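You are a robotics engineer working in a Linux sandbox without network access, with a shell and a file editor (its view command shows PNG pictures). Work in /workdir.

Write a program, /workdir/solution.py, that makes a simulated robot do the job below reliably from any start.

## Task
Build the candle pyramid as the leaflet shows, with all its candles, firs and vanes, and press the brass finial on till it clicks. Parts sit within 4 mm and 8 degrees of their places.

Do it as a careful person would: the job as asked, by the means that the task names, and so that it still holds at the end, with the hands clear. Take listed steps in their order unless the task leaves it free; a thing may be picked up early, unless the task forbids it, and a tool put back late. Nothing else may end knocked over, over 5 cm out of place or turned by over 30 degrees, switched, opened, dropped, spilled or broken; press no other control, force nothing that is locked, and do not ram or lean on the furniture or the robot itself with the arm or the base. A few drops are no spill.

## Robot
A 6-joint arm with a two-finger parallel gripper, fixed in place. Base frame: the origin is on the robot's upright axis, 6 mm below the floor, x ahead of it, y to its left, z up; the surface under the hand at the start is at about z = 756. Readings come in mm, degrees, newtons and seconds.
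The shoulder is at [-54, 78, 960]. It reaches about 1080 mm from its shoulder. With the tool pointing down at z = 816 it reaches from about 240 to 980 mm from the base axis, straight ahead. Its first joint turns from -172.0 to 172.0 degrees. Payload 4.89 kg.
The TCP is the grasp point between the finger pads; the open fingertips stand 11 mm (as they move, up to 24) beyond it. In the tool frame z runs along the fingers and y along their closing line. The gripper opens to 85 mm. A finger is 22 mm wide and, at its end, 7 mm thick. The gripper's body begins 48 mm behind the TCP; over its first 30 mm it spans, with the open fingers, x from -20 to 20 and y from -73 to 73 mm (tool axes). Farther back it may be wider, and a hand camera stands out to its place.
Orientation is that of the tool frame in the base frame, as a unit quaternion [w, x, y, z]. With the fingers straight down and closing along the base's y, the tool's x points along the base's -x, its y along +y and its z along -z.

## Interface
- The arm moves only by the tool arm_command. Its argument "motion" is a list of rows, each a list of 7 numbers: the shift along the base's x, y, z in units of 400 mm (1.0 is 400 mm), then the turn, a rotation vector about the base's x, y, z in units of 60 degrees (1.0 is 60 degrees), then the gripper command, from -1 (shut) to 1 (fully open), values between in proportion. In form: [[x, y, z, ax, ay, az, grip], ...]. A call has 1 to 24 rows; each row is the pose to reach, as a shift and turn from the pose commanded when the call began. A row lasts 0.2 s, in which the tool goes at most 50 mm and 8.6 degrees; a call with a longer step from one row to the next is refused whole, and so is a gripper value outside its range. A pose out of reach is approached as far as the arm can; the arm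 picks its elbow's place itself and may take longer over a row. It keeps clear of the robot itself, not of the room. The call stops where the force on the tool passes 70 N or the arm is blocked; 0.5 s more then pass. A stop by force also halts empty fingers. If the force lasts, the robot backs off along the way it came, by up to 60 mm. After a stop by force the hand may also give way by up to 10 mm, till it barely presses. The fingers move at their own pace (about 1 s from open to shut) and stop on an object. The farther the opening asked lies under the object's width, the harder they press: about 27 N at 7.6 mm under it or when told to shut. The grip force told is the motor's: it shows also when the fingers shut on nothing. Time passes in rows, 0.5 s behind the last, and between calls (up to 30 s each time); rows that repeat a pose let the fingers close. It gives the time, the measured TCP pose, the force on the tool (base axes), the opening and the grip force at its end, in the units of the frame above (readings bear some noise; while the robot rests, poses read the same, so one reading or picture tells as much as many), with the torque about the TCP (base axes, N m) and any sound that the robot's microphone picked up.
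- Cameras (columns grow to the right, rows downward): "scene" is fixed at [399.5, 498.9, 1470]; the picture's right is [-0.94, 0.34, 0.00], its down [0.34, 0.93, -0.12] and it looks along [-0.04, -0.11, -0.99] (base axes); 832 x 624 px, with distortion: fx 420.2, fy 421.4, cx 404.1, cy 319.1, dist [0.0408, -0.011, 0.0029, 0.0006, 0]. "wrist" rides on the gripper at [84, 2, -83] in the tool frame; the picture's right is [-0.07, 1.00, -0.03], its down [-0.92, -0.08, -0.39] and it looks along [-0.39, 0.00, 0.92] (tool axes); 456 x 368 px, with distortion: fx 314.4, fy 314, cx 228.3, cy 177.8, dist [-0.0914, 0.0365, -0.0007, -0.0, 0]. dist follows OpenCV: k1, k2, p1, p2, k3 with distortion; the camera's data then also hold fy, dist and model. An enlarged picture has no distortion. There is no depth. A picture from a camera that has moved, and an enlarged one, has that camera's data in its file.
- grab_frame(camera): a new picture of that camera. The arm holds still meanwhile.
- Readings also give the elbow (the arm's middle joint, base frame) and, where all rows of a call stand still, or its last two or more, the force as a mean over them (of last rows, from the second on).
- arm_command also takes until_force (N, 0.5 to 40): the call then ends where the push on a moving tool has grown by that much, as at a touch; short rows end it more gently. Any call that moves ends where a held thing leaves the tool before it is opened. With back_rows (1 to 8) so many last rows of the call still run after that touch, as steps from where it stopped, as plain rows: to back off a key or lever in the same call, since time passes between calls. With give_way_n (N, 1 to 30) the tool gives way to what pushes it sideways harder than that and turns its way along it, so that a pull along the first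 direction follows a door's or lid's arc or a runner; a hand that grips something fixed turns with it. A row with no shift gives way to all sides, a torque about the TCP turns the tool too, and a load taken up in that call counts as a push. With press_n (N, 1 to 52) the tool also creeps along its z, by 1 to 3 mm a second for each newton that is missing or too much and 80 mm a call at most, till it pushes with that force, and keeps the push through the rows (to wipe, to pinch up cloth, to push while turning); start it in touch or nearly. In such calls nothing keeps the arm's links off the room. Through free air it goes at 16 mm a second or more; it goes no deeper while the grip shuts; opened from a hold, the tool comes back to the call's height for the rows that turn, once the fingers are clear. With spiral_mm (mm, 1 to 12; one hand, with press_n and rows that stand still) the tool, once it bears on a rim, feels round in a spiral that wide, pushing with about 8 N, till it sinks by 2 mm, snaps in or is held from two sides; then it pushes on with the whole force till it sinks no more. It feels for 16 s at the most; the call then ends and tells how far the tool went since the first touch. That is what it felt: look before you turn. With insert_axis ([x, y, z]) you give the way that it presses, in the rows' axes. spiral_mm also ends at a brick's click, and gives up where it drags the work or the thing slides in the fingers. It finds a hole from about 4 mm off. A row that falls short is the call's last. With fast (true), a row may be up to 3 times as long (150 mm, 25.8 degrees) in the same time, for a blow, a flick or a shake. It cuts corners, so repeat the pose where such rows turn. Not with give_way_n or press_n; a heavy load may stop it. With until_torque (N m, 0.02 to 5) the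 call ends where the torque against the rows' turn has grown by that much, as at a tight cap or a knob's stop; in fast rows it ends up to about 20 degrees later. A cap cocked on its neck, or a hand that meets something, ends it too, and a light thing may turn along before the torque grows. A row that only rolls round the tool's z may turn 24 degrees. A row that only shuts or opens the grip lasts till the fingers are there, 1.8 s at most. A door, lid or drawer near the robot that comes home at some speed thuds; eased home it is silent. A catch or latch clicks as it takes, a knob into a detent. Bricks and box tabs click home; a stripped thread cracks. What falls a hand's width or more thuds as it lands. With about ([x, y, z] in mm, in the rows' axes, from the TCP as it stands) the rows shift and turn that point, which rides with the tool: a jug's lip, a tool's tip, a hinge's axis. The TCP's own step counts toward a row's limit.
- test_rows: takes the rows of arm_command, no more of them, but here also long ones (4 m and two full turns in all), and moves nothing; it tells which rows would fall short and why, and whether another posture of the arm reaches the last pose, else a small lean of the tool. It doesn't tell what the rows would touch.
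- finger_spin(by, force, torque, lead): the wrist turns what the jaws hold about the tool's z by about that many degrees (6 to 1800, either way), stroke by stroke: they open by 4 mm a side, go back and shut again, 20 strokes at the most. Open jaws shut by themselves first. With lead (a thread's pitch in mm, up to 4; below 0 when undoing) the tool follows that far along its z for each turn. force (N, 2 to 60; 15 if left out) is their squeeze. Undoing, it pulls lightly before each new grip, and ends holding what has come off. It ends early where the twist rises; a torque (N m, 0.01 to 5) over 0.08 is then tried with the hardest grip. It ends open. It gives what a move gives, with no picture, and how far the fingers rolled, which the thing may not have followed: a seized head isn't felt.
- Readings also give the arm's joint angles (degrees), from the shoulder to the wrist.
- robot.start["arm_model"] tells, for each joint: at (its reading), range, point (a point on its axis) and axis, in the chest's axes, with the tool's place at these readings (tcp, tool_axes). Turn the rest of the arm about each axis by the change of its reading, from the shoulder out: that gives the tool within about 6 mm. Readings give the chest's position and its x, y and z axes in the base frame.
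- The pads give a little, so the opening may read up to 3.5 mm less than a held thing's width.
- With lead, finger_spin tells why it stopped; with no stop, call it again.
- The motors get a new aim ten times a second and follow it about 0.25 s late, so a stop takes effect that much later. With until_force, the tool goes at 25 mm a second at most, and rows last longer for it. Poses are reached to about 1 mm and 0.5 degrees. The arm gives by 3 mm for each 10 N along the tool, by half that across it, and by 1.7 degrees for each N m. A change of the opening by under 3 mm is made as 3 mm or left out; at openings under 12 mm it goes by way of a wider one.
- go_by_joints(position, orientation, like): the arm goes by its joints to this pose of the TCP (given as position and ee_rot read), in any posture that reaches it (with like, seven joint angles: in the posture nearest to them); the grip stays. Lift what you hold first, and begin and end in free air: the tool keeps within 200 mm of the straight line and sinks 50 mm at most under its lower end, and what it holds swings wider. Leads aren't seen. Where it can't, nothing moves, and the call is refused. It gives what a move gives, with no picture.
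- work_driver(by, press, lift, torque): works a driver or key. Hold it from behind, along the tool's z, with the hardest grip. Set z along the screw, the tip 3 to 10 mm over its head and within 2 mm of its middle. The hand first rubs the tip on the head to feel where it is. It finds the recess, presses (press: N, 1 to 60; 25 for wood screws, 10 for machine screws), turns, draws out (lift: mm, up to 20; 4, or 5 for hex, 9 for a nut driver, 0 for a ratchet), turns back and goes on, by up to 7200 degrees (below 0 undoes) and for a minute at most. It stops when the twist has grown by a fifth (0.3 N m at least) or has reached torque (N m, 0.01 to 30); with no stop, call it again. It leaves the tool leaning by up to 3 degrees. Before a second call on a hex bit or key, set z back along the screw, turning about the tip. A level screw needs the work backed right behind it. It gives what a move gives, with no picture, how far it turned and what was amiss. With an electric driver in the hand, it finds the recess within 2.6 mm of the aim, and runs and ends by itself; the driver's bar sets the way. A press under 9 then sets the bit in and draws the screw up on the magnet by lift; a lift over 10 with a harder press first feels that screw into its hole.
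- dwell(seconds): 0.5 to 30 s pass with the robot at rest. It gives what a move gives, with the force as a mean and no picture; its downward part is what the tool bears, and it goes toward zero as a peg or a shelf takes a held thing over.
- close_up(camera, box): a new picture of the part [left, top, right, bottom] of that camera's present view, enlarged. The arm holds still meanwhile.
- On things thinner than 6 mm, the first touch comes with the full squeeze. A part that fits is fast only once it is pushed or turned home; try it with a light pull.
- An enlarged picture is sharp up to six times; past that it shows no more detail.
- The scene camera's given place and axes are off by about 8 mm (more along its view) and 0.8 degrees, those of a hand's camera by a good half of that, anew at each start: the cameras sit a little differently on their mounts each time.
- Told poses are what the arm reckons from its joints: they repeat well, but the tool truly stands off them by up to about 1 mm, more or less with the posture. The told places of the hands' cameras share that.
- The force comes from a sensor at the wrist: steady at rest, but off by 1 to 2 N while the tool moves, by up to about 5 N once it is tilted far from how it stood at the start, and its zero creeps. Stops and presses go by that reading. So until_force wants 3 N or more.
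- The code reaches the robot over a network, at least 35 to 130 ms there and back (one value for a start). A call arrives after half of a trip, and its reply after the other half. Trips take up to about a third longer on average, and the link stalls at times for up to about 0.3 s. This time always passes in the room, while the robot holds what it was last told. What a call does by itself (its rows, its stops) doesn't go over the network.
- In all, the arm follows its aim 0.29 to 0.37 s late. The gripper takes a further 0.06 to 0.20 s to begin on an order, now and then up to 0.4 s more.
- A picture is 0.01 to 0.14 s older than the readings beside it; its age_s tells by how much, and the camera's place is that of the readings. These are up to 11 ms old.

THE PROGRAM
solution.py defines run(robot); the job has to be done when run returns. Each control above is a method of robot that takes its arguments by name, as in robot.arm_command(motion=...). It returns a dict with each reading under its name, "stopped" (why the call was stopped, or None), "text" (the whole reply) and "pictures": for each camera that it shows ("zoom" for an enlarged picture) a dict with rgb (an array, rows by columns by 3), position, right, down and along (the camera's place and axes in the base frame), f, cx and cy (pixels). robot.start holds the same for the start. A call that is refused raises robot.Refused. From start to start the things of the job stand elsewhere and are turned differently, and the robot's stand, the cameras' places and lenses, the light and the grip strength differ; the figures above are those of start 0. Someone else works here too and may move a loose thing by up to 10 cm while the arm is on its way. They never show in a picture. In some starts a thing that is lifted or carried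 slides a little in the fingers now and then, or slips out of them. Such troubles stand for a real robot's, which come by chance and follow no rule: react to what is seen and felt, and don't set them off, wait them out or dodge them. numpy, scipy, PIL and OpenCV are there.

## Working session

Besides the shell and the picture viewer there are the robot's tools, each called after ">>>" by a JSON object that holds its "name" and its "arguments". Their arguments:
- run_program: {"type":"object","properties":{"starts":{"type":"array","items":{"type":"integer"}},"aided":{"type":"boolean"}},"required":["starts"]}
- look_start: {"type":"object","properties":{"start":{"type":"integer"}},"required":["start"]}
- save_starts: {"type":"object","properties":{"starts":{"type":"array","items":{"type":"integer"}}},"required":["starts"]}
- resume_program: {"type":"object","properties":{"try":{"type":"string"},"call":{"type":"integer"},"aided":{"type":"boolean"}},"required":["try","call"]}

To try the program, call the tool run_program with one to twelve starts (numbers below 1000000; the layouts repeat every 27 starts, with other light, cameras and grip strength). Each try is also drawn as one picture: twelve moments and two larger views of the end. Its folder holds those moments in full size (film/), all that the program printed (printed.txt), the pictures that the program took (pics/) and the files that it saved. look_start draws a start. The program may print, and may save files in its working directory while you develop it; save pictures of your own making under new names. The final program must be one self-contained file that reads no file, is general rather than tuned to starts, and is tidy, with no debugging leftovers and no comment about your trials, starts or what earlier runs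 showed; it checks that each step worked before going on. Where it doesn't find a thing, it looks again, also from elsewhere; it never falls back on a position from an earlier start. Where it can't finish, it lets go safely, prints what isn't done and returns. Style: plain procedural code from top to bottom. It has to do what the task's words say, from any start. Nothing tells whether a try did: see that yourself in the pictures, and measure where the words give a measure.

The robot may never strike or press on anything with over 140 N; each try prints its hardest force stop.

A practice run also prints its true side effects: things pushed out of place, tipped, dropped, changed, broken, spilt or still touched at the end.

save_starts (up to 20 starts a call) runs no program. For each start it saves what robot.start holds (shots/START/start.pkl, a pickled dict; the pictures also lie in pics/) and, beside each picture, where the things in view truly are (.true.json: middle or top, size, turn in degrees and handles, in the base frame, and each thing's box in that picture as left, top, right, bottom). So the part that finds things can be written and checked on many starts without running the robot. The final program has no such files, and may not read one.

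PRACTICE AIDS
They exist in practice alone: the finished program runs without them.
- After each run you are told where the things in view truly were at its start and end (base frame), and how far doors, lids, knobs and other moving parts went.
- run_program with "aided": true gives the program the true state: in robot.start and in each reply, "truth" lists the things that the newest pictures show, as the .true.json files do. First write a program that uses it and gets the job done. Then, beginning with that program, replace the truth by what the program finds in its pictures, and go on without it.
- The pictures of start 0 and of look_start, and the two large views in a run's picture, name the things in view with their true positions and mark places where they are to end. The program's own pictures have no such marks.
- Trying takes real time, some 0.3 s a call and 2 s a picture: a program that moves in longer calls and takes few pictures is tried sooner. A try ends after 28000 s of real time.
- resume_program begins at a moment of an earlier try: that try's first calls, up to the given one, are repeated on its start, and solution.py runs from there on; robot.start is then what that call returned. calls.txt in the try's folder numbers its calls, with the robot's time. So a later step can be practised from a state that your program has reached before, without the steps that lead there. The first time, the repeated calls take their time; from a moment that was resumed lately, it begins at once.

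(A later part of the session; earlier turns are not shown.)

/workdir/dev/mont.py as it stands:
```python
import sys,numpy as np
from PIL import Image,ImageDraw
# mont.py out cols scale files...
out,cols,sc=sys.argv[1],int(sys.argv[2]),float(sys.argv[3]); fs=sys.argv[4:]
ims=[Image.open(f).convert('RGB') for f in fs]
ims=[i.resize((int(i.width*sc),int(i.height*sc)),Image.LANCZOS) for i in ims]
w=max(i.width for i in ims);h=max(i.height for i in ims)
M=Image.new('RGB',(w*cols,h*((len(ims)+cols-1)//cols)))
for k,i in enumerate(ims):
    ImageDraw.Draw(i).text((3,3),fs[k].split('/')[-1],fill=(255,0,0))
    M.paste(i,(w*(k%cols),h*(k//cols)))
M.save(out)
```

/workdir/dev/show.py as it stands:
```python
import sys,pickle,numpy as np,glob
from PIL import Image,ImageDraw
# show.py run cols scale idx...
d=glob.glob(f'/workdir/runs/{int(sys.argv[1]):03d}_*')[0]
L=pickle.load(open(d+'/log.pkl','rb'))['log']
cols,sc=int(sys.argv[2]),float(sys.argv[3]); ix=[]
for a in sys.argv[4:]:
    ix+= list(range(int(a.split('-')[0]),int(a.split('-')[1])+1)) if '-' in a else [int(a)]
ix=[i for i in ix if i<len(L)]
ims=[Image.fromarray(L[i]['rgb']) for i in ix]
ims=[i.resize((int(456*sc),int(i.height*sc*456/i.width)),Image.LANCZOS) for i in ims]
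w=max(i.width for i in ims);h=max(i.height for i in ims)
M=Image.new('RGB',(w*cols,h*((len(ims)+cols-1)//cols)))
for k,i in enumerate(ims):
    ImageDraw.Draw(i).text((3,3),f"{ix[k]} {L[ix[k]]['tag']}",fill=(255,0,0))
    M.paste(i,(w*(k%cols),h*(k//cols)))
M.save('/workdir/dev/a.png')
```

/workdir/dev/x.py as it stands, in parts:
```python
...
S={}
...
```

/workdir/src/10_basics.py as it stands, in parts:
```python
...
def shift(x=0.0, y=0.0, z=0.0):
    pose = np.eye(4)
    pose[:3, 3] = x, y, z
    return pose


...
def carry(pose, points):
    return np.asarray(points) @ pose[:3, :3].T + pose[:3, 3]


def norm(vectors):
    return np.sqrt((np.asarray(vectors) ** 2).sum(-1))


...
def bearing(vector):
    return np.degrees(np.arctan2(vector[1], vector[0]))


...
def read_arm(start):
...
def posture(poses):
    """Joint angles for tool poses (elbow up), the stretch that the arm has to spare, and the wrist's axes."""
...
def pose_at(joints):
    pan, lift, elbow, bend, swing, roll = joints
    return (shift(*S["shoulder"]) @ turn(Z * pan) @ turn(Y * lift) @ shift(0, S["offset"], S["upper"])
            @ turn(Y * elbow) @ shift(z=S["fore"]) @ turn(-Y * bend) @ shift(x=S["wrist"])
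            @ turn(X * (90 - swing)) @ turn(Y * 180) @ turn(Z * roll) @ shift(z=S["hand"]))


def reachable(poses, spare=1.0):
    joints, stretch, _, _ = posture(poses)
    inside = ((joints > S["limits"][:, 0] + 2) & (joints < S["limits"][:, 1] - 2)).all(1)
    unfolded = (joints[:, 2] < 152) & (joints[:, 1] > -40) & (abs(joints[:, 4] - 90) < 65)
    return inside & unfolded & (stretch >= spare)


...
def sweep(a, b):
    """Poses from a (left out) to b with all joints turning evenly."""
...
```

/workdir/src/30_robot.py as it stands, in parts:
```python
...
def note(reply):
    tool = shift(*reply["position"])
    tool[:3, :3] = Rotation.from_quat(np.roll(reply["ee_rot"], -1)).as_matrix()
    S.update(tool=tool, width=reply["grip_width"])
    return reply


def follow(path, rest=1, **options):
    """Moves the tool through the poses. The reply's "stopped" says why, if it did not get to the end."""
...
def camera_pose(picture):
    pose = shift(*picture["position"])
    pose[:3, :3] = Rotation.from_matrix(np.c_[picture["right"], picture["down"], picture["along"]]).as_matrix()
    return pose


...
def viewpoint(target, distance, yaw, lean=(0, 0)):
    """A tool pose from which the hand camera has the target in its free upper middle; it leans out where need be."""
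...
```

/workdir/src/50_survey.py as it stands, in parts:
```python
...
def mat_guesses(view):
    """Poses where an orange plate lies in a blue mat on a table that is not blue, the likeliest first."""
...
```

View /workdir/dev/b.png

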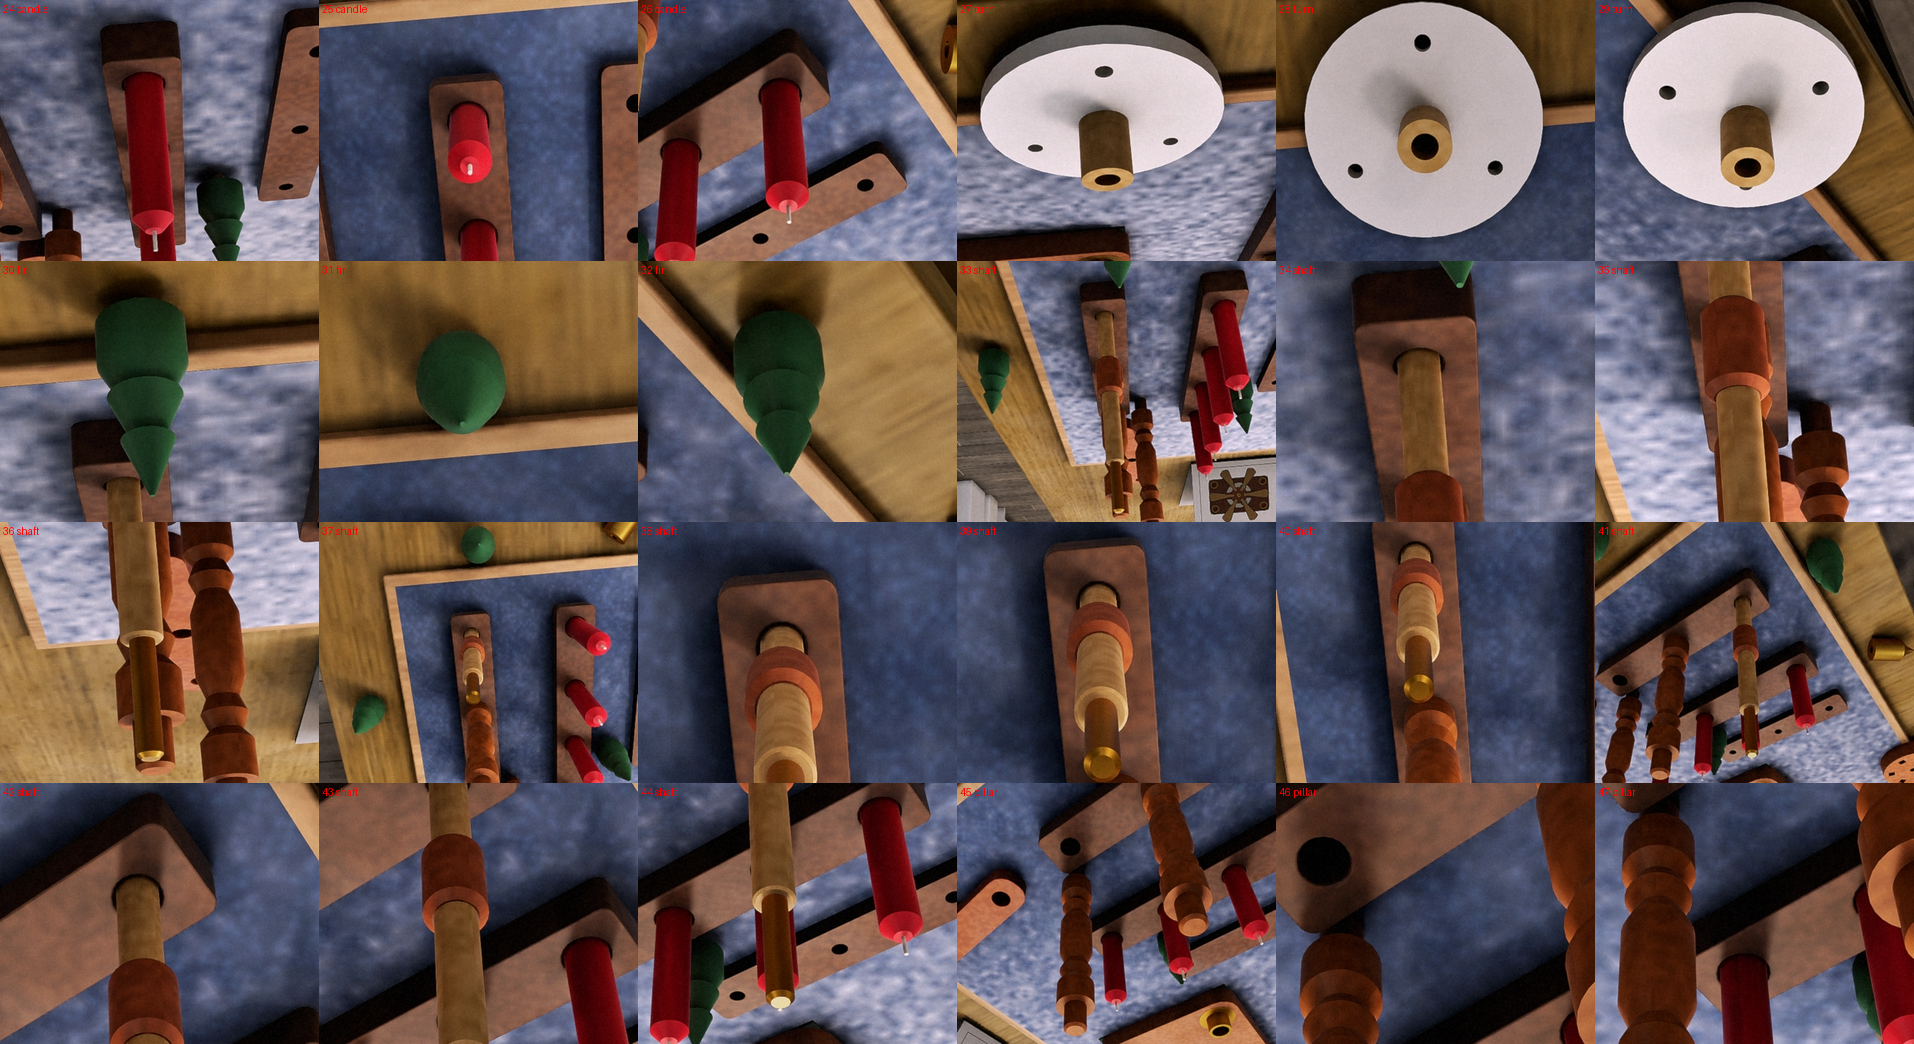

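View /workdir/dev/a.png

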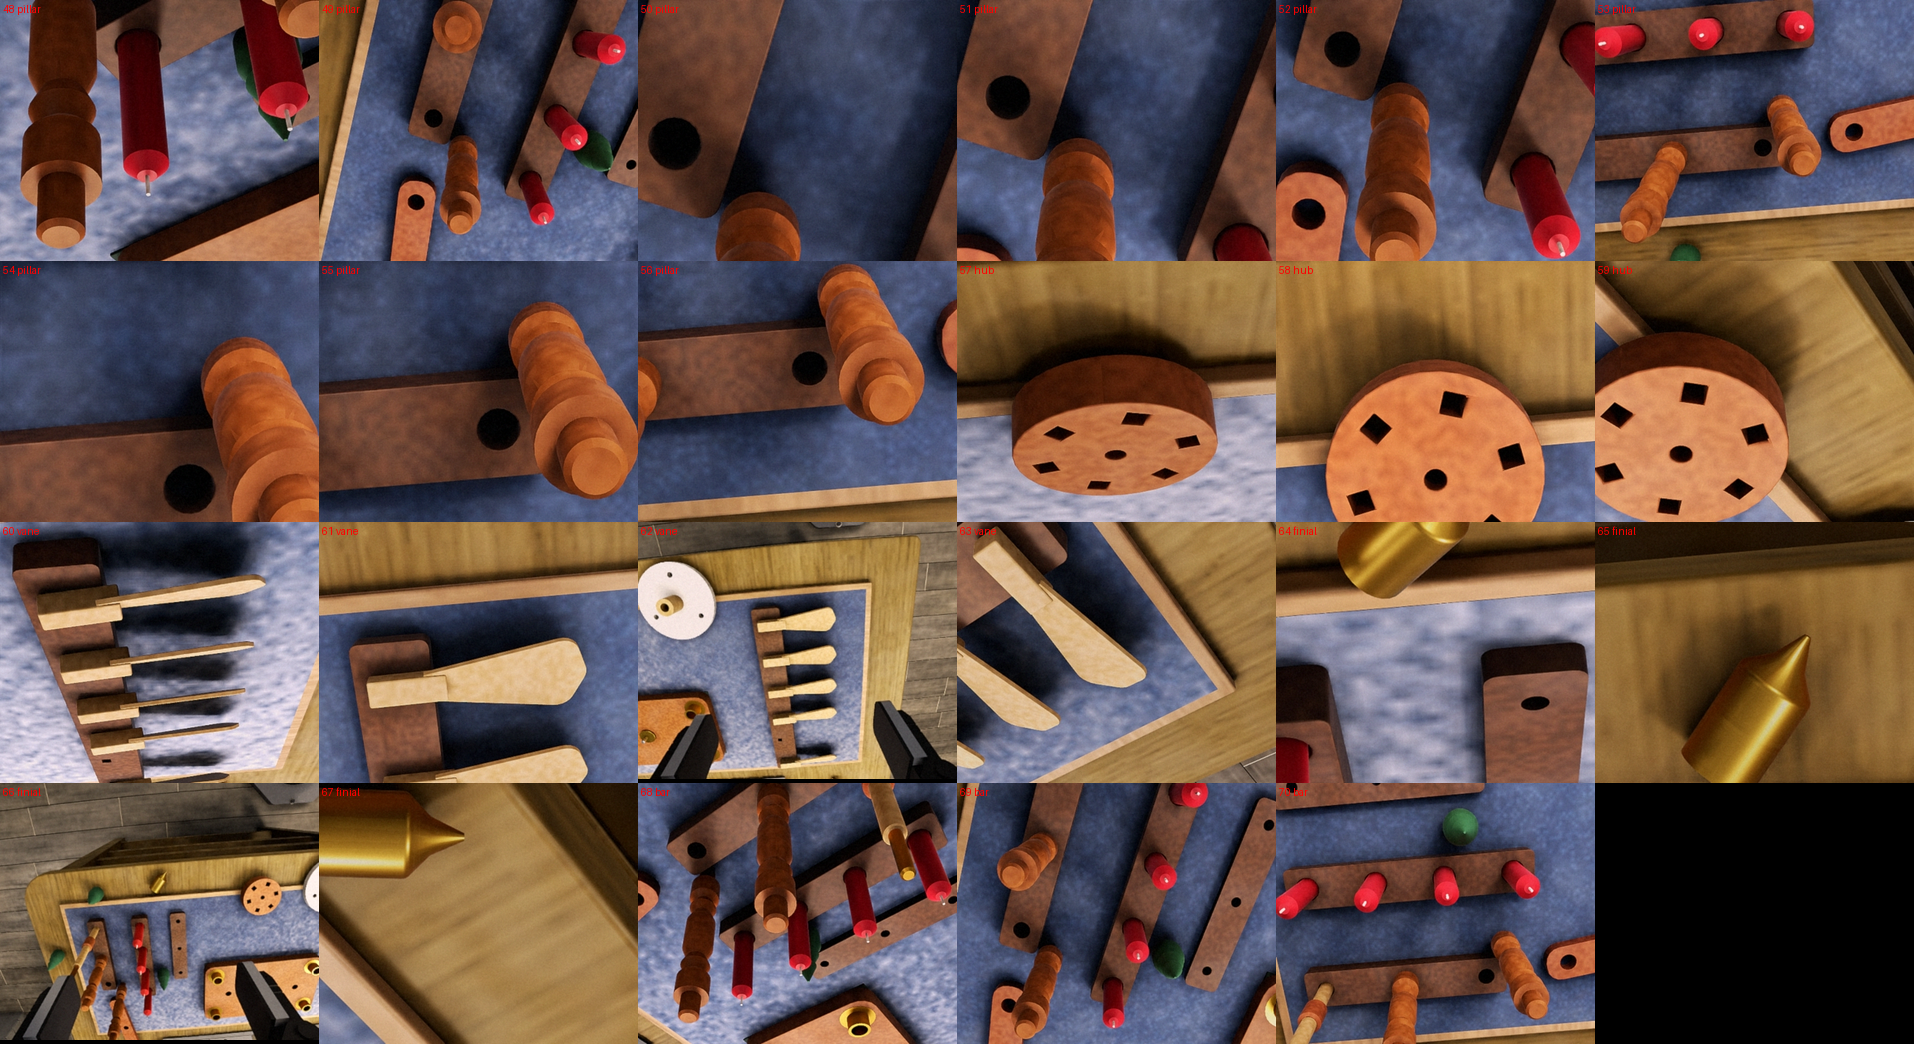

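```bash
cd /workdir && python3 dev/show.py 5 4 0.9 1 3 5 7 9 11 13 15 17 19 21 23 && cp dev/a.png dev/b.png && python3 dev/mont.py dev/c.png 3 0.75 runs/004_start0/pics/0{03,04,05,06,07,08,09,10}_zoom.png && python3 dev/show.py 7 4 0.9 8 9 12 13 16 17 20 21 24 25 30 31; cat runs/007_start0/printed.txt | head -30
```

```text
fir t 22.5 p [777.8, 179.2, 791.5] cmd [778. 179. 791.] F [0.1, -0.1, 0.4] T [0.02, 0.02, -0.01] w 40.0 0.0 stop None {}
 t 24.6 p [777.8, 179.2, 791.4] cmd [778. 179. 791.] F [-0.3, -0.3, 0.4] T [0.05, -0.03, 0.0] w 21.2 20.8 stop None {'mean force': [-0.23, -0.22, 0.35]}
 t 28.7 p [778.2, 179.4, 1050.3] cmd [ 778.  179. 1050.] F [0.3, -0.1, 0.0] T [0.02, 0.04, -0.01] w 21.2 20.2 stop None {'mean force': [-0.14, -0.01, 0.43]}
!! houlder); short by 1.0 mm and 7.0 degrees)
joints allow a turn about the tool's z of: [150.0, -190.0]
chest position: [-0.0, 0.1, 960.1]
chest axes: [[1.0, 0.0, 0.0], [0.0, 1.0, 0.0], [0.0, 0.0, 1.0]]
back t 42.1 p [778.2, 179.0, 792.8] cmd [778. 179. 791.] F [-1.4, -0.5, 3.8] T [0.06, -0.07, 0.0] w 20.8 20.8 stop None {}
!! e shoulder); short by 2.0 mm and 5.0 degrees)
joints allow a turn about the tool's z of: [350.0, 0.0]
chest position: [-0.0, 0.1, 960.1]
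chest axes: [[1.0, 0.0, 0.0], [0.0, 1.0, 0.0], [0.0, 0.0, 1.0]]
shaft t 53.9 p [799.1, 231.1, 876.0] cmd [799. 231. 876.] F [0.0, -0.2, 0.4] T [0.03, 0.0, 0.0] w 35.2 0.1 stop None {}
 t 56.0 p [799.1, 231.1, 876.1] cmd [799. 231. 876.] F [0.0, -0.3, 0.2] T [0.05, 0.0, 0.0] w 9.2 27.0 stop None {'mean force': [-0.04, -0.14, 0.38]}
 t 59.7 p [798.8, 231.4, 1049.6] cmd [ 799.  231. 1050.] F [-0.2, 0.0, 0.2] T [-0.01, -0.03, -0.01] w 9.2 26.9 stop None {'mean force': [-0.33, -0.04, 0.45]}
!! houlder); short by 4.0 mm and 5.0 degrees)
joints allow a turn about the tool's z of: [150.0, -190.0]
chest position: [-0.0, 0.1, 960.1]
chest axes: [[1.0, 0.0, 0.0], [0.0, 1.0, 0.0], [0.0, 0.0, 1.0]]
back t 75.2 p [799.2, 231.2, 876.4] cmd [799. 231. 876.] F [0.2, -0.4, 0.7] T [0.05, 0.04, 0.0] w 9.2 26.5 stop None {}
pillar t 84.3 p [812.0, 286.1, 882.2] cmd [812. 286. 882.] F [-0.1, 0.2, 0.8] T [-0.02, -0.02, 0.01] w 35.2 0.1 stop None {}
 t 86.4 p [812.0, 286.1, 882.2] cmd [812. 286. 882.] F [0.1, 0.3, 0.7] T [-0.05, 0.0, 0.02] w 16.8 22.2 stop None {'mean force': [0.12, 0.3, 0.76]}
 t 90.1 p [811.5, 285.6, 1049.8] cmd [ 812.  286. 1050.] F [-0.1, 0.0, 0.5] T [0.0, -0.01, -0.01] w 16.8 21.6 stop None {'mean force': [-0.54, -0.04, 0.76]}
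!! houlder); short by 6.0 mm and 6.0 degrees)
joints allow a turn about the tool's z of: [150.0, -190.0]
chest position: [-0.0, 0.1, 960.1]
chest axes: [[1.0, 0.0, 0.0], [0.0, 1.0, 0.0], [0.0, 0.0, 1.0]]
back t 107.8 p [812.5, 286.3, 882.2] cmd [812. 286. 882.] F [-0.1, -0.1, 1.3] T [-0.01, 0.02, 0.01] w 16.8 21.4 stop None {}
hub t 119.4 p [535.2, 257.0, 785.9] cmd [535. 257. 786.] F [-0.1, 0.0, 0.3] T [-0.01, -0.02, 0.0] w 80.0 0.1 stop None {}
 t 121.5 p [535.2, 257.0, 786.0] cmd [535. 257. 786.] F [0.1, -0.1, 0.6] T [0.0, 0.02, 0.0] w 60.0 26.2 stop None {'mean force': [-0.11, -0.22, 0.56]}
```

View /workdir/dev/b.png

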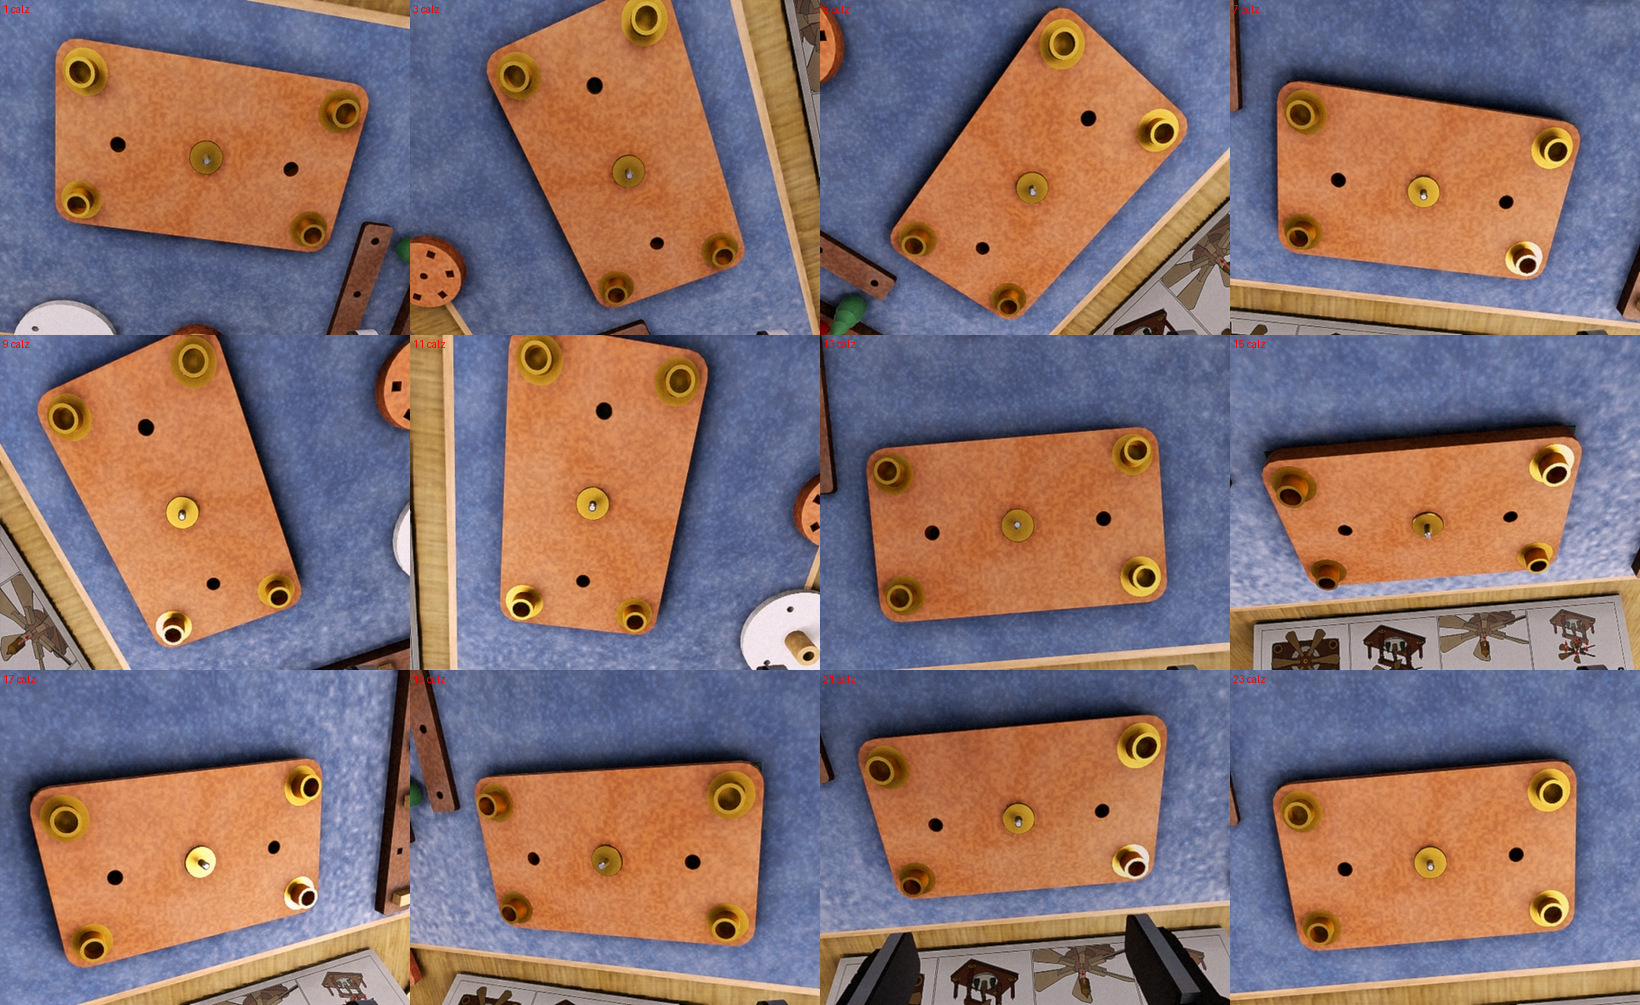

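View /workdir/dev/c.png

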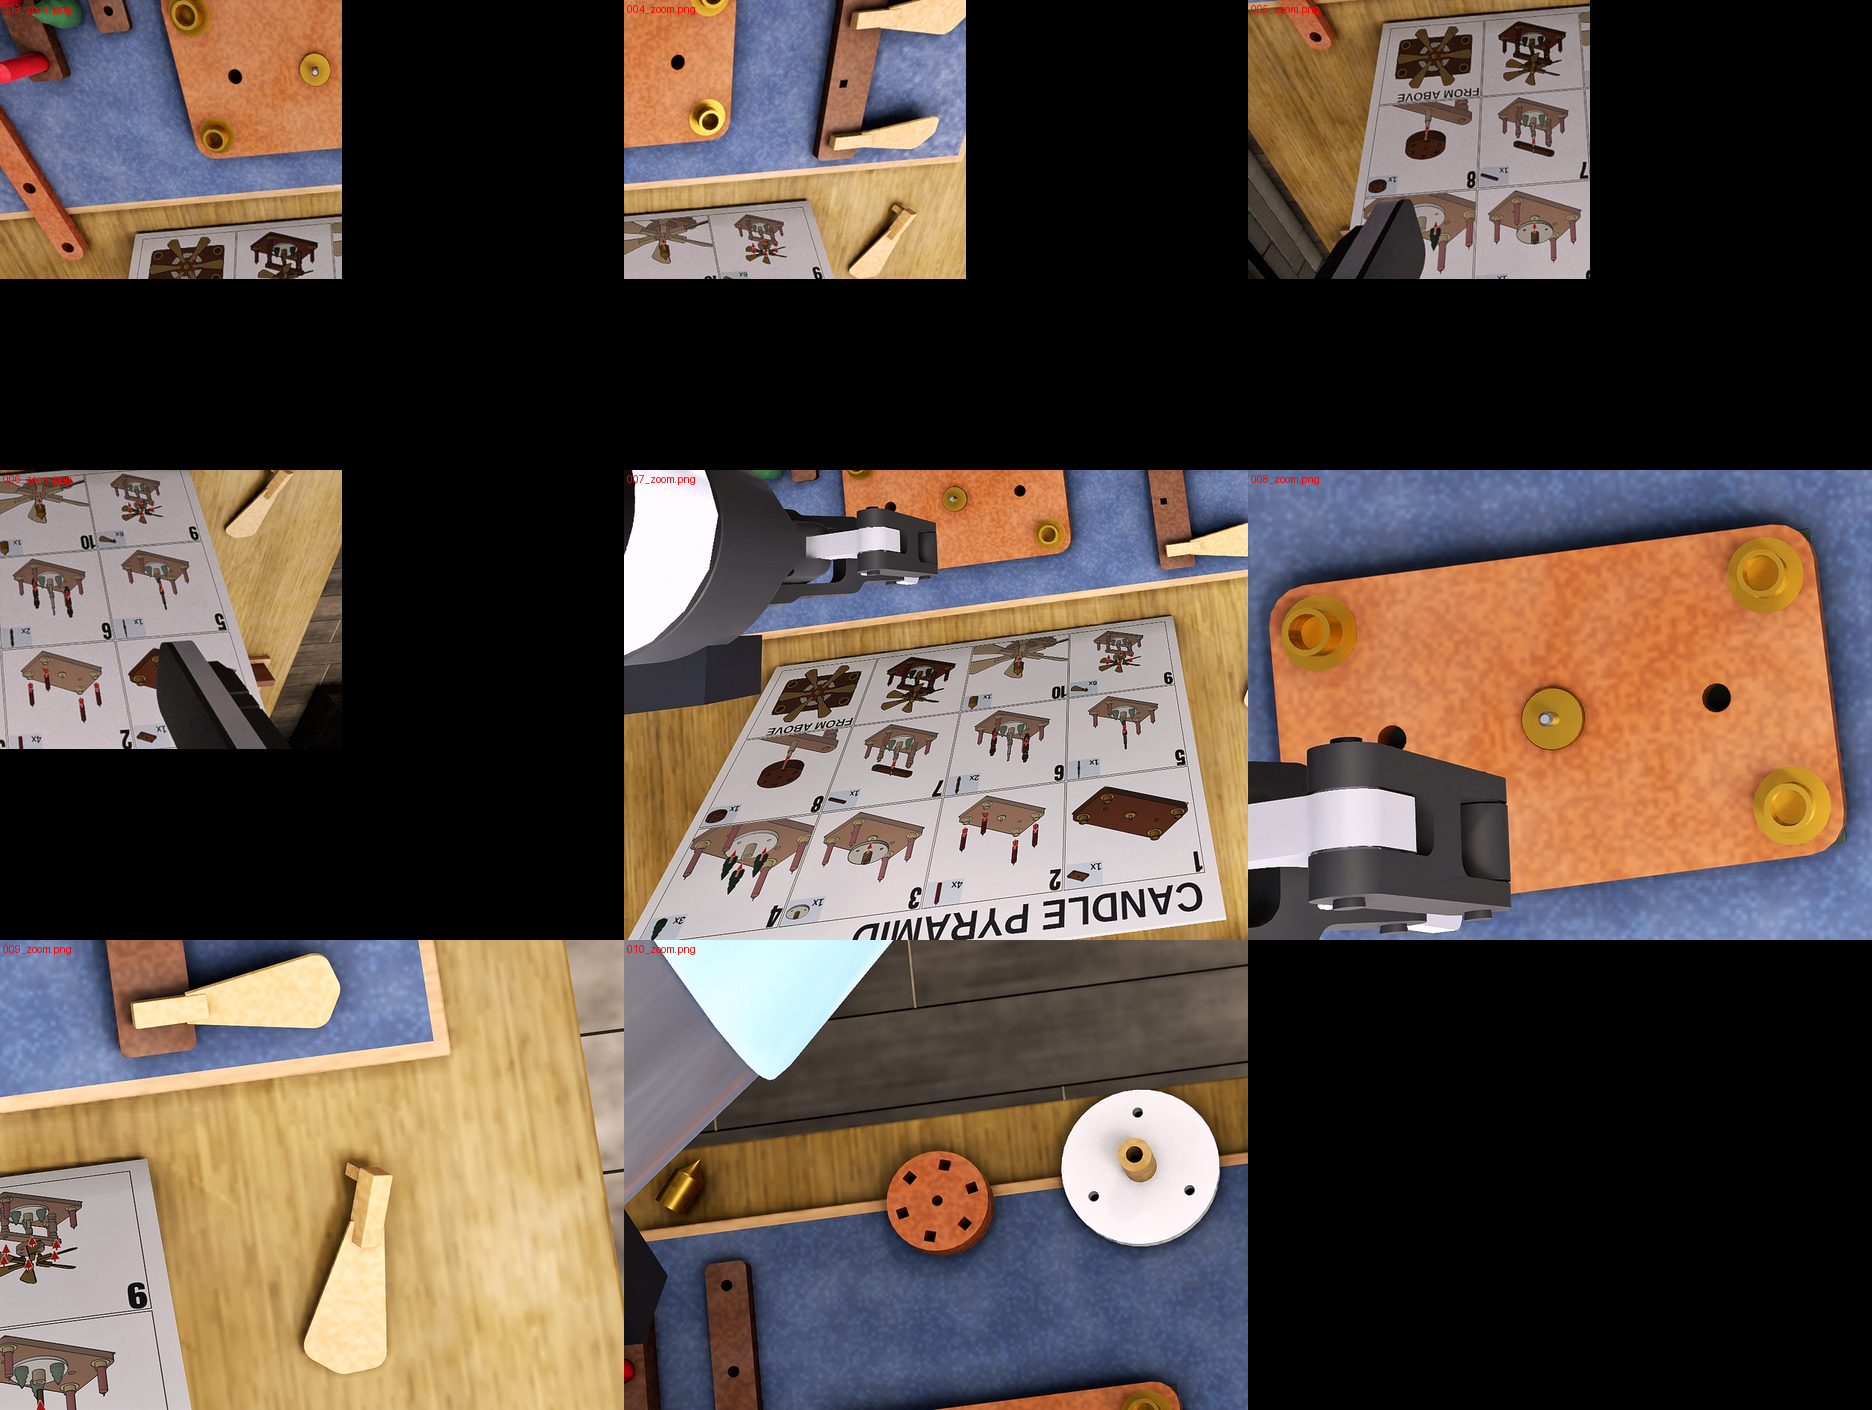

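View /workdir/dev/a.png

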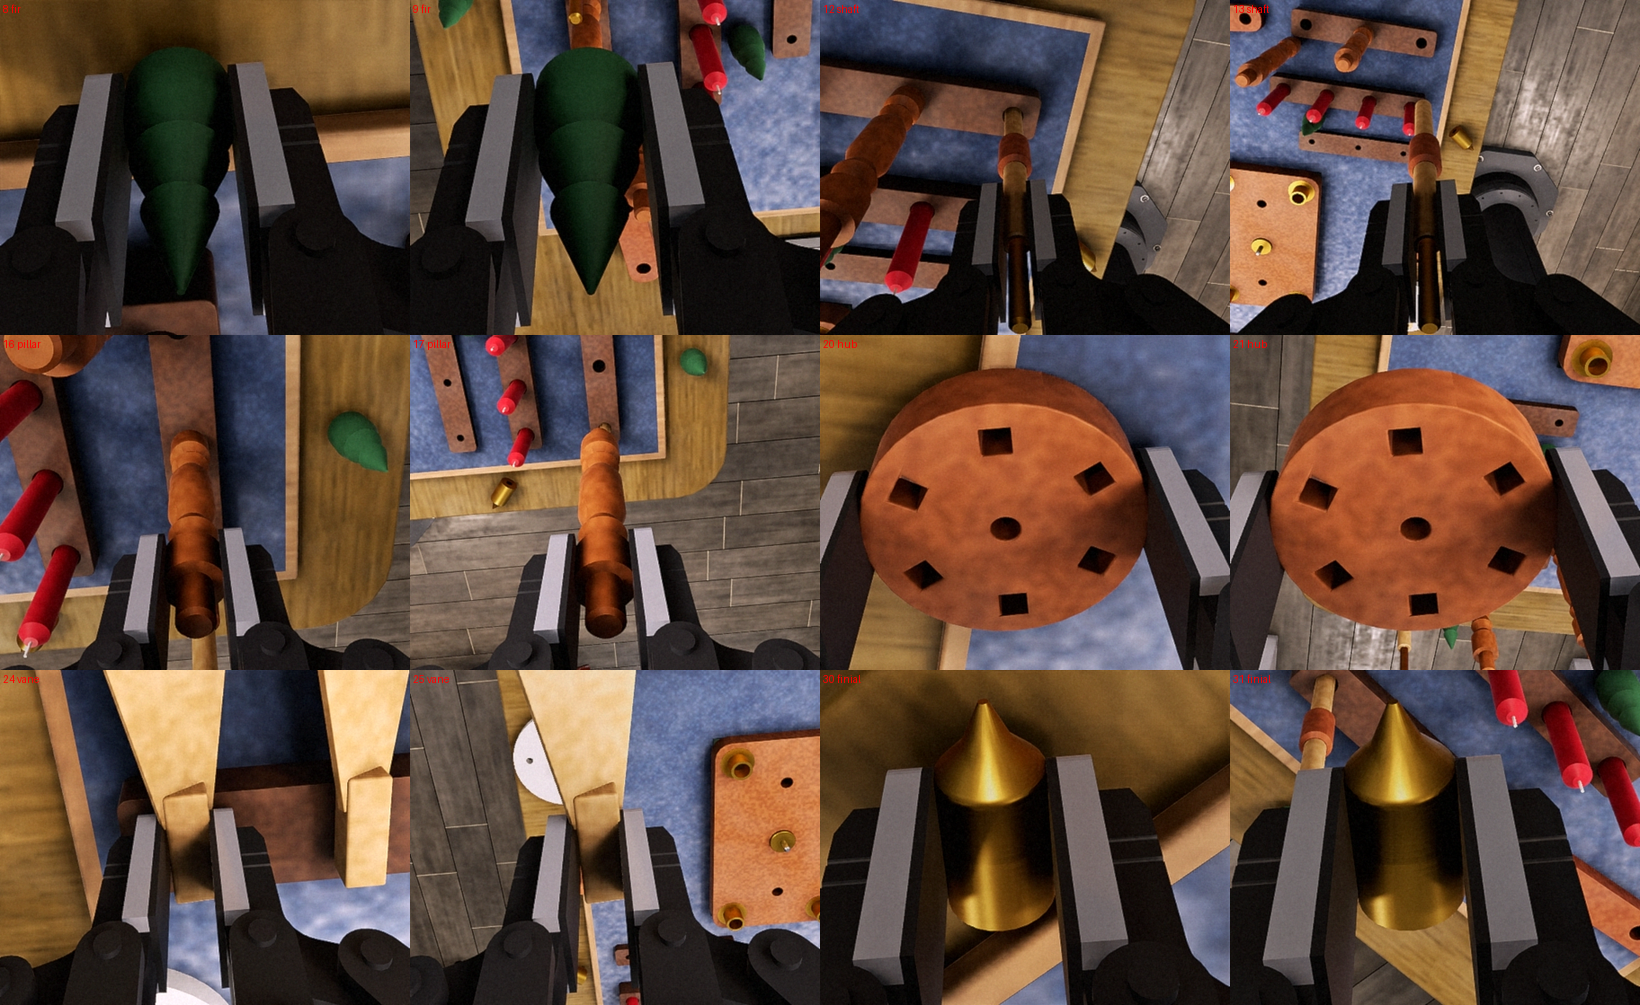

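```bash
cd /workdir && cat >> src/50_survey.py <<'EOF'
def facing(point, offset=0.0):
    """The tool's heading at that point with its last joint turned by the offset."""
    return posture(shift(*point))[0][0, 0] + offset


def overview(mat):
    """Wide pictures of the mat and the table round it, each spot from three sides."""
    spots = [(-270, 140), (-240, -70), (0, -80), (240, -70), (280, 110)]
    if norm(carry(mat, [-270, 140, 0]) - S["tool"][:3, 3]) > norm(carry(mat, [280, 110, 0]) - S["tool"][:3, 3]):
        spots.reverse()
    views, side = [], -np.sign(posture(S["tool"])[0][0, 5] + 1e-6)
    for offset in (115 * side, 0, -115 * side):
        for u, v in spots:
            target = carry(mat, [u, v, 0])
            if travel(viewpoint(target, 365, facing(target, offset))):
                views.append(snap())
        spots.reverse()
    return views


def base_views(middle):
    """Closer pictures of the base, with the hand leaning all ways."""
    views, side = [], -np.sign(posture(S["tool"])[0][0, 5] + 1e-6)
    for offset, lean in ((150, (0, -12)), (80, (0, 18)), (60, (22, -30)), (0, (0, 20)), (-60, (-22, -30)), (-80, (0, 18))):
        if travel(viewpoint(middle, 330, facing(middle, offset * side), (lean[0] * side, lean[1]))):
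            views.append(snap([middle], 120))
    return views


EOF
cat > dev/gather.py <<'EOF'
import pickle,time
def travel(goal):
    if not reachable(goal)[0]:
        print('unreachable',posture(goal)[0].round(),posture(goal)[1].round()); return False
    r=follow(sweep(S['tool'],goal))
    if r['stopped']: print('STOP',r['stopped'],r.get('out of reach'),posture(goal)[0].round())
    return True
def run(robot):
    t0=time.time()
    st=robot.start; S.update(robot=robot,lenses=st['pictures'],grip=85.); note(st); read_arm(st)
    S['mount']=S['told mount']=inv(S['tool'])@camera_pose(st['pictures']['wrist'])
    err=posture(S['tool'])[0][0]-np.delete(st['joint angles'],2)
    if abs(err).max()>1: print('joint err',err.round(1))
    scene=snap(camera='scene'); mat=mat_guesses(scene)[0][1]
    V=overview(mat); truth=[st.get('truth'),robot.grab_frame(camera='wrist').get('truth')]
    B=base_views(carry(mat,[12,42,17]))
    t=carry(mat,[0,270,130]); travel(viewpoint(t,400,bearing(mat[:3,1]),(0,25))); Lf=snap([t],165)
    for u in (-330,330):
        t=carry(mat,[u,0,0]); travel(viewpoint(t,430,facing(t,0))); truth.append(robot.grab_frame(camera='wrist').get('truth'))
    pickle.dump(dict(scene=scene,mat=mat,V=V,B=B,leaf=Lf,truth=truth,S={k:v for k,v in S.items() if k!='robot'}),open('survey.pkl','wb'))
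    print(len(V),len(B),round(time.time()-t0))
EOF
cat > dev/build.sh <<'EOF'
#!/bin/bash
# build.sh [extra dev files...]
cd /workdir; cat src/*.py "$@" | python3 -c "import sys; sys.stdout.write(sys.stdin.read().rstrip()+'\n')" > solution.py; python3 -m py_compile solution.py && wc -l solution.py
EOF
chmod +x dev/build.sh; dev/build.sh dev/gather.py
cat > dev/t_view.py <<'EOF'
import glob,pickle
for f in sorted(glob.glob('src/*.py')): exec(open(f).read())
np.set_printoptions(suppress=True,linewidth=200)
for s in (0,2,6):
    d=pickle.load(open(f'shots/{s}/start.pkl','rb')); p=d['pictures']['scene']
    K=np.array([[p['f'],0,p['cx']],[0,p.get('fy',p['f']),p['cy']],[0,0,1]])
    v=dict(rgb=cv2.undistort(p['rgb'],K,p['dist']),f=p['f'],centre=K[:2,2],eye=camera_pose(p))
    mat=mat_guesses(v)[0][1]; note(d); read_arm(d); S['mount']=inv(S['tool'])@camera_pose(d['pictures']['wrist'])
    print(s,posture(S['tool'])[0].round(1),d['joint angles'],abs(pose_at(posture(S['tool'])[0][0])-S['tool']).max())
    def travel(g):
        P=np.array(sweep(S['tool'],g)); print(reachable(g)[0],posture(g)[0][0].round(),'tcp',carry(inv(mat),g[:3,3]).round(),'eye',carry(inv(mat),(g@S['mount'])[:3,3]).round(),len(P),(P[:,2,3].min()-764).round()); S['tool']=g; return True
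    snap=lambda *a:0
    if s<6: overview(mat)
    base_views(carry(mat,[12,42,17]))
    t=carry(mat,[0,270,130]); travel(viewpoint(t,400,bearing(mat[:3,1]),(0,25)))
EOF
python3 dev/t_view.py
```

```text
320 solution.py
0 [[ 55.5  -0.6 100.3  99.7  90.   55.5]] [55.5, -0.5, 0.0, 100.3, 99.7, 90.0, 55.5] 5.684341886080802e-14
True [ 57.  21.  81. 102.  90. 117.] tcp [-285.  152.  268.] eye [-341.  214.  350.] 8 268.0
True [ 44.  -6. 112. 106.  90. 117.] tcp [-252.  -54.  268.] eye [-291.   19.  350.] 5 268.0
True [ 23.  10.  95. 105.  90. 117.] tcp [ -5. -61. 268.] eye [-16.  22. 350.] 6 268.0
True [ 13.  37.  56.  94.  90. 116.] tcp [238. -51. 268.] eye [240.  33. 350.] 6 268.0
True [ 22.  56.  25.  87.  89. 114.] tcp [256. 108. 263.] eye [237. 184. 350.] 4 263.0
True [21. 55. 25. 83. 89. -1.] tcp [253.  86. 272.] eye [180.  37. 350.] 15 263.0
True [12. 33. 64. 96. 90. -0.] tcp [223. -80. 268.] eye [ 147. -113.  350.] 5 268.0
True [ 21.   6. 100. 106.  90.  -0.] tcp [-15. -93. 268.] eye [ -85. -138.  350.] 6 268.0
True [ 41. -10. 116. 105.  90.  -0.] tcp [-249.  -87.  268.] eye [-299. -154.  350.] 6 268.0
True [ 56.  17.  87. 104.  90.  -0.] tcp [-275.  121.  268.] eye [-307.   44.  350.] 6 268.0
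True [  54.   21.   82.  102.   90. -116.] tcp [-251.  144.  268.] eye [-167.  147.  350.] 15 268.0
True [  40.   -6.  113.  106.   90. -117.] tcp [-220.  -71.  268.] eye [-139.  -88.  350.] 6 268.0
True [  19.   10.   96.  106.   90. -117.] tcp [ 18. -88. 268.] eye [  88. -133.  350.] 6 268.0
True [  10.   37.   57.   94.   90. -116.] tcp [256. -81. 268.] eye [ 319. -136.  350.] 6 268.0
True [  20.   56.   24.   87.   90. -115.] tcp [275.  87. 265.] eye [338.  35. 350.] 4 265.0
True [  26.   36.   60.   85.   85. -155.] tcp [ 68.  56. 244.] eye [165.  76. 307.] 7 244.0
True [ 41.  33.  68.  94. 107. -68.] tcp [-19.  97. 243.] eye [  9.  51. 347.] 10 239.0
True [ 11.  -1. 136. 164.  66. -73.] tcp [-42. -94. 200.] eye [ -40. -209.  224.] 8 199.0
True [30. 48. 38. 67. 90. -0.] tcp [ 67.  87. 240.] eye [ 29.  55. 346.] 13 202.0
True [ 47.  10. 125. 164. 113.  71.] tcp [-131.   -1.  198.] eye [-244.   15.  223.] 12 196.0
True [18. 25. 80. 98. 73. 67.] tcp [ 60.   1. 243.] eye [ 18.  35. 347.] 8 189.0
True [ 47.  42.  25.  75. 100. -30.] tcp [-69. 223. 448.] eye [-88. 137. 525.] 18 253.0
2 [[  7.8   0.9 103.3 104.2  90.    7.8]] [7.8, 0.9, 0.0, 103.3, 104.2, 90.0, 7.9] 1.1368683772161603e-13
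True [ 33.  58.  25. 100.  85. 110.] tcp [223.  49. 266.] eye [182. 106. 354.] 13 266.0
True [ 27.  55.  25.  82.  89. 115.] tcp [229. -72. 274.] eye [217.   7. 354.] 3 267.0
True [ 38.  26.  73.  99.  90. 116.] tcp [ -4. -75. 276.] eye [-27.   4. 354.] 7 276.0
True [ 55.  11.  93. 104.  90. 116.] tcp [-245.  -66.  276.] eye [-291.    2.  354.] 6 276.0
True [ 66.  39.  52.  91.  90. 115.] tcp [-276.  143.  276.] eye [-333.  201.  354.] 6 276.0
True [65. 38. 54. 92. 90. -0.] tcp [-270.  133.  276.] eye [-299.   57.  354.] 15 276.0
True [ 54.  10.  94. 104.  90.  -0.] tcp [-241.  -77.  276.] eye [-284. -146.  354.] 6 276.0
True [37. 25. 74. 99. 90. -0.] tcp [ -3. -86. 276.] eye [ -65. -140.  354.] 6 276.0
True [27. 54. 25. 81. 90. -0.] tcp [229. -81. 278.] eye [ 158. -125.  354.] 7 278.0
True [33. 55. 24. 96. 87. -2.] tcp [208.  34. 302.] eye [132. -31. 354.] 3 285.0
True [  34.   58.   25.  101.   89. -111.] tcp [219.  52. 271.] eye [270.  -5. 354.] 15 271.0
True [  27.   55.   25.   82.   90. -115.] tcp [236. -78. 275.] eye [ 300. -126.  354.] 3 270.0
True [  37.   26.   72.   99.   90. -115.] tcp [  7. -80. 276.] eye [  81. -113.  354.] 6 276.0
True [  54.   11.   92.  104.   90. -115.] tcp [-234.  -68.  276.] eye [-152.  -77.  354.] 6 276.0
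True [  65.   40.   51.   91.   90. -115.] tcp [-264.  143.  276.] eye [-183.  149.  354.] 6 276.0
True [  40.   56.   24.   72.   84. -153.] tcp [ 49.  48. 251.] eye [139.  74. 314.] 8 251.0
True [ 54.  57.  25.  76. 107. -69.] tcp [-33. 104. 247.] eye [ -1.  61. 346.] 10 244.0
True [ 30.  15. 115. 161.  69. -67.] tcp [-36. -93. 212.] eye [ -24. -203.  235.] 8 211.0
True [42. 55. 25. 73. 88. -2.] tcp [ 40.  55. 258.] eye [ -6.  -1. 345.] 11 215.0
True [ 56.  22. 106. 159. 111.  66.] tcp [-121.  -17.  210.] eye [-232.  -12.  232.] 11 210.0
True [33. 45. 46. 84. 73. 68.] tcp [ 75.  -2. 246.] eye [ 30.  26. 346.] 8 203.0
True [ 57.  43.  25.  88.  98. -30.] tcp [-106.  154.  469.] eye [-126.   57.  523.] 18 257.0
6 [[ 53.3  10.9  89.4 100.3  90.   53.2]] [53.3, 11.0, 0.0, 89.4, 100.4, 90.0, 53.3] 2.2737367544323206e-13
True [ 46.  56.  25.  70.  95. 155.] tcp [ 29. 115. 241.] eye [ 54. 202. 302.] 15 241.0
True [32. 33. 66. 93. 73. 69.] tcp [ 45.   7. 248.] eye [  5.  34. 347.] 10 242.0
True [ 58.  17. 116. 164. 113.  70.] tcp [-145.    2.  189.] eye [-252.   12.  213.] 8 183.0
True [41. 55. 25. 63. 90. -1.] tcp [ 50.  64. 249.] eye [ 15.  27. 347.] 12 188.0
True [ 24.   9. 126. 165.  66. -72.] tcp [ -34. -108.  194.] eye [ -30. -214.  221.] 12 194.0
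True [ 51.  42.  51.  87. 107. -70.] tcp [ -7.  86. 248.] eye [ 21.  47. 347.] 8 192.0
True [ 57.  42.  25.  79. 100. -31.] tcp [-84. 180. 457.] eye [-104.   97.  527.] 6 282.0
```

```bash
cd /workdir && sed -i 's/(60, (22, -30))/(60, (18, -24))/; s/(-60, (-22, -30))/(-60, (-18, -24))/' src/50_survey.py && dev/build.sh dev/gather.py
```

```text
320 solution.py
```

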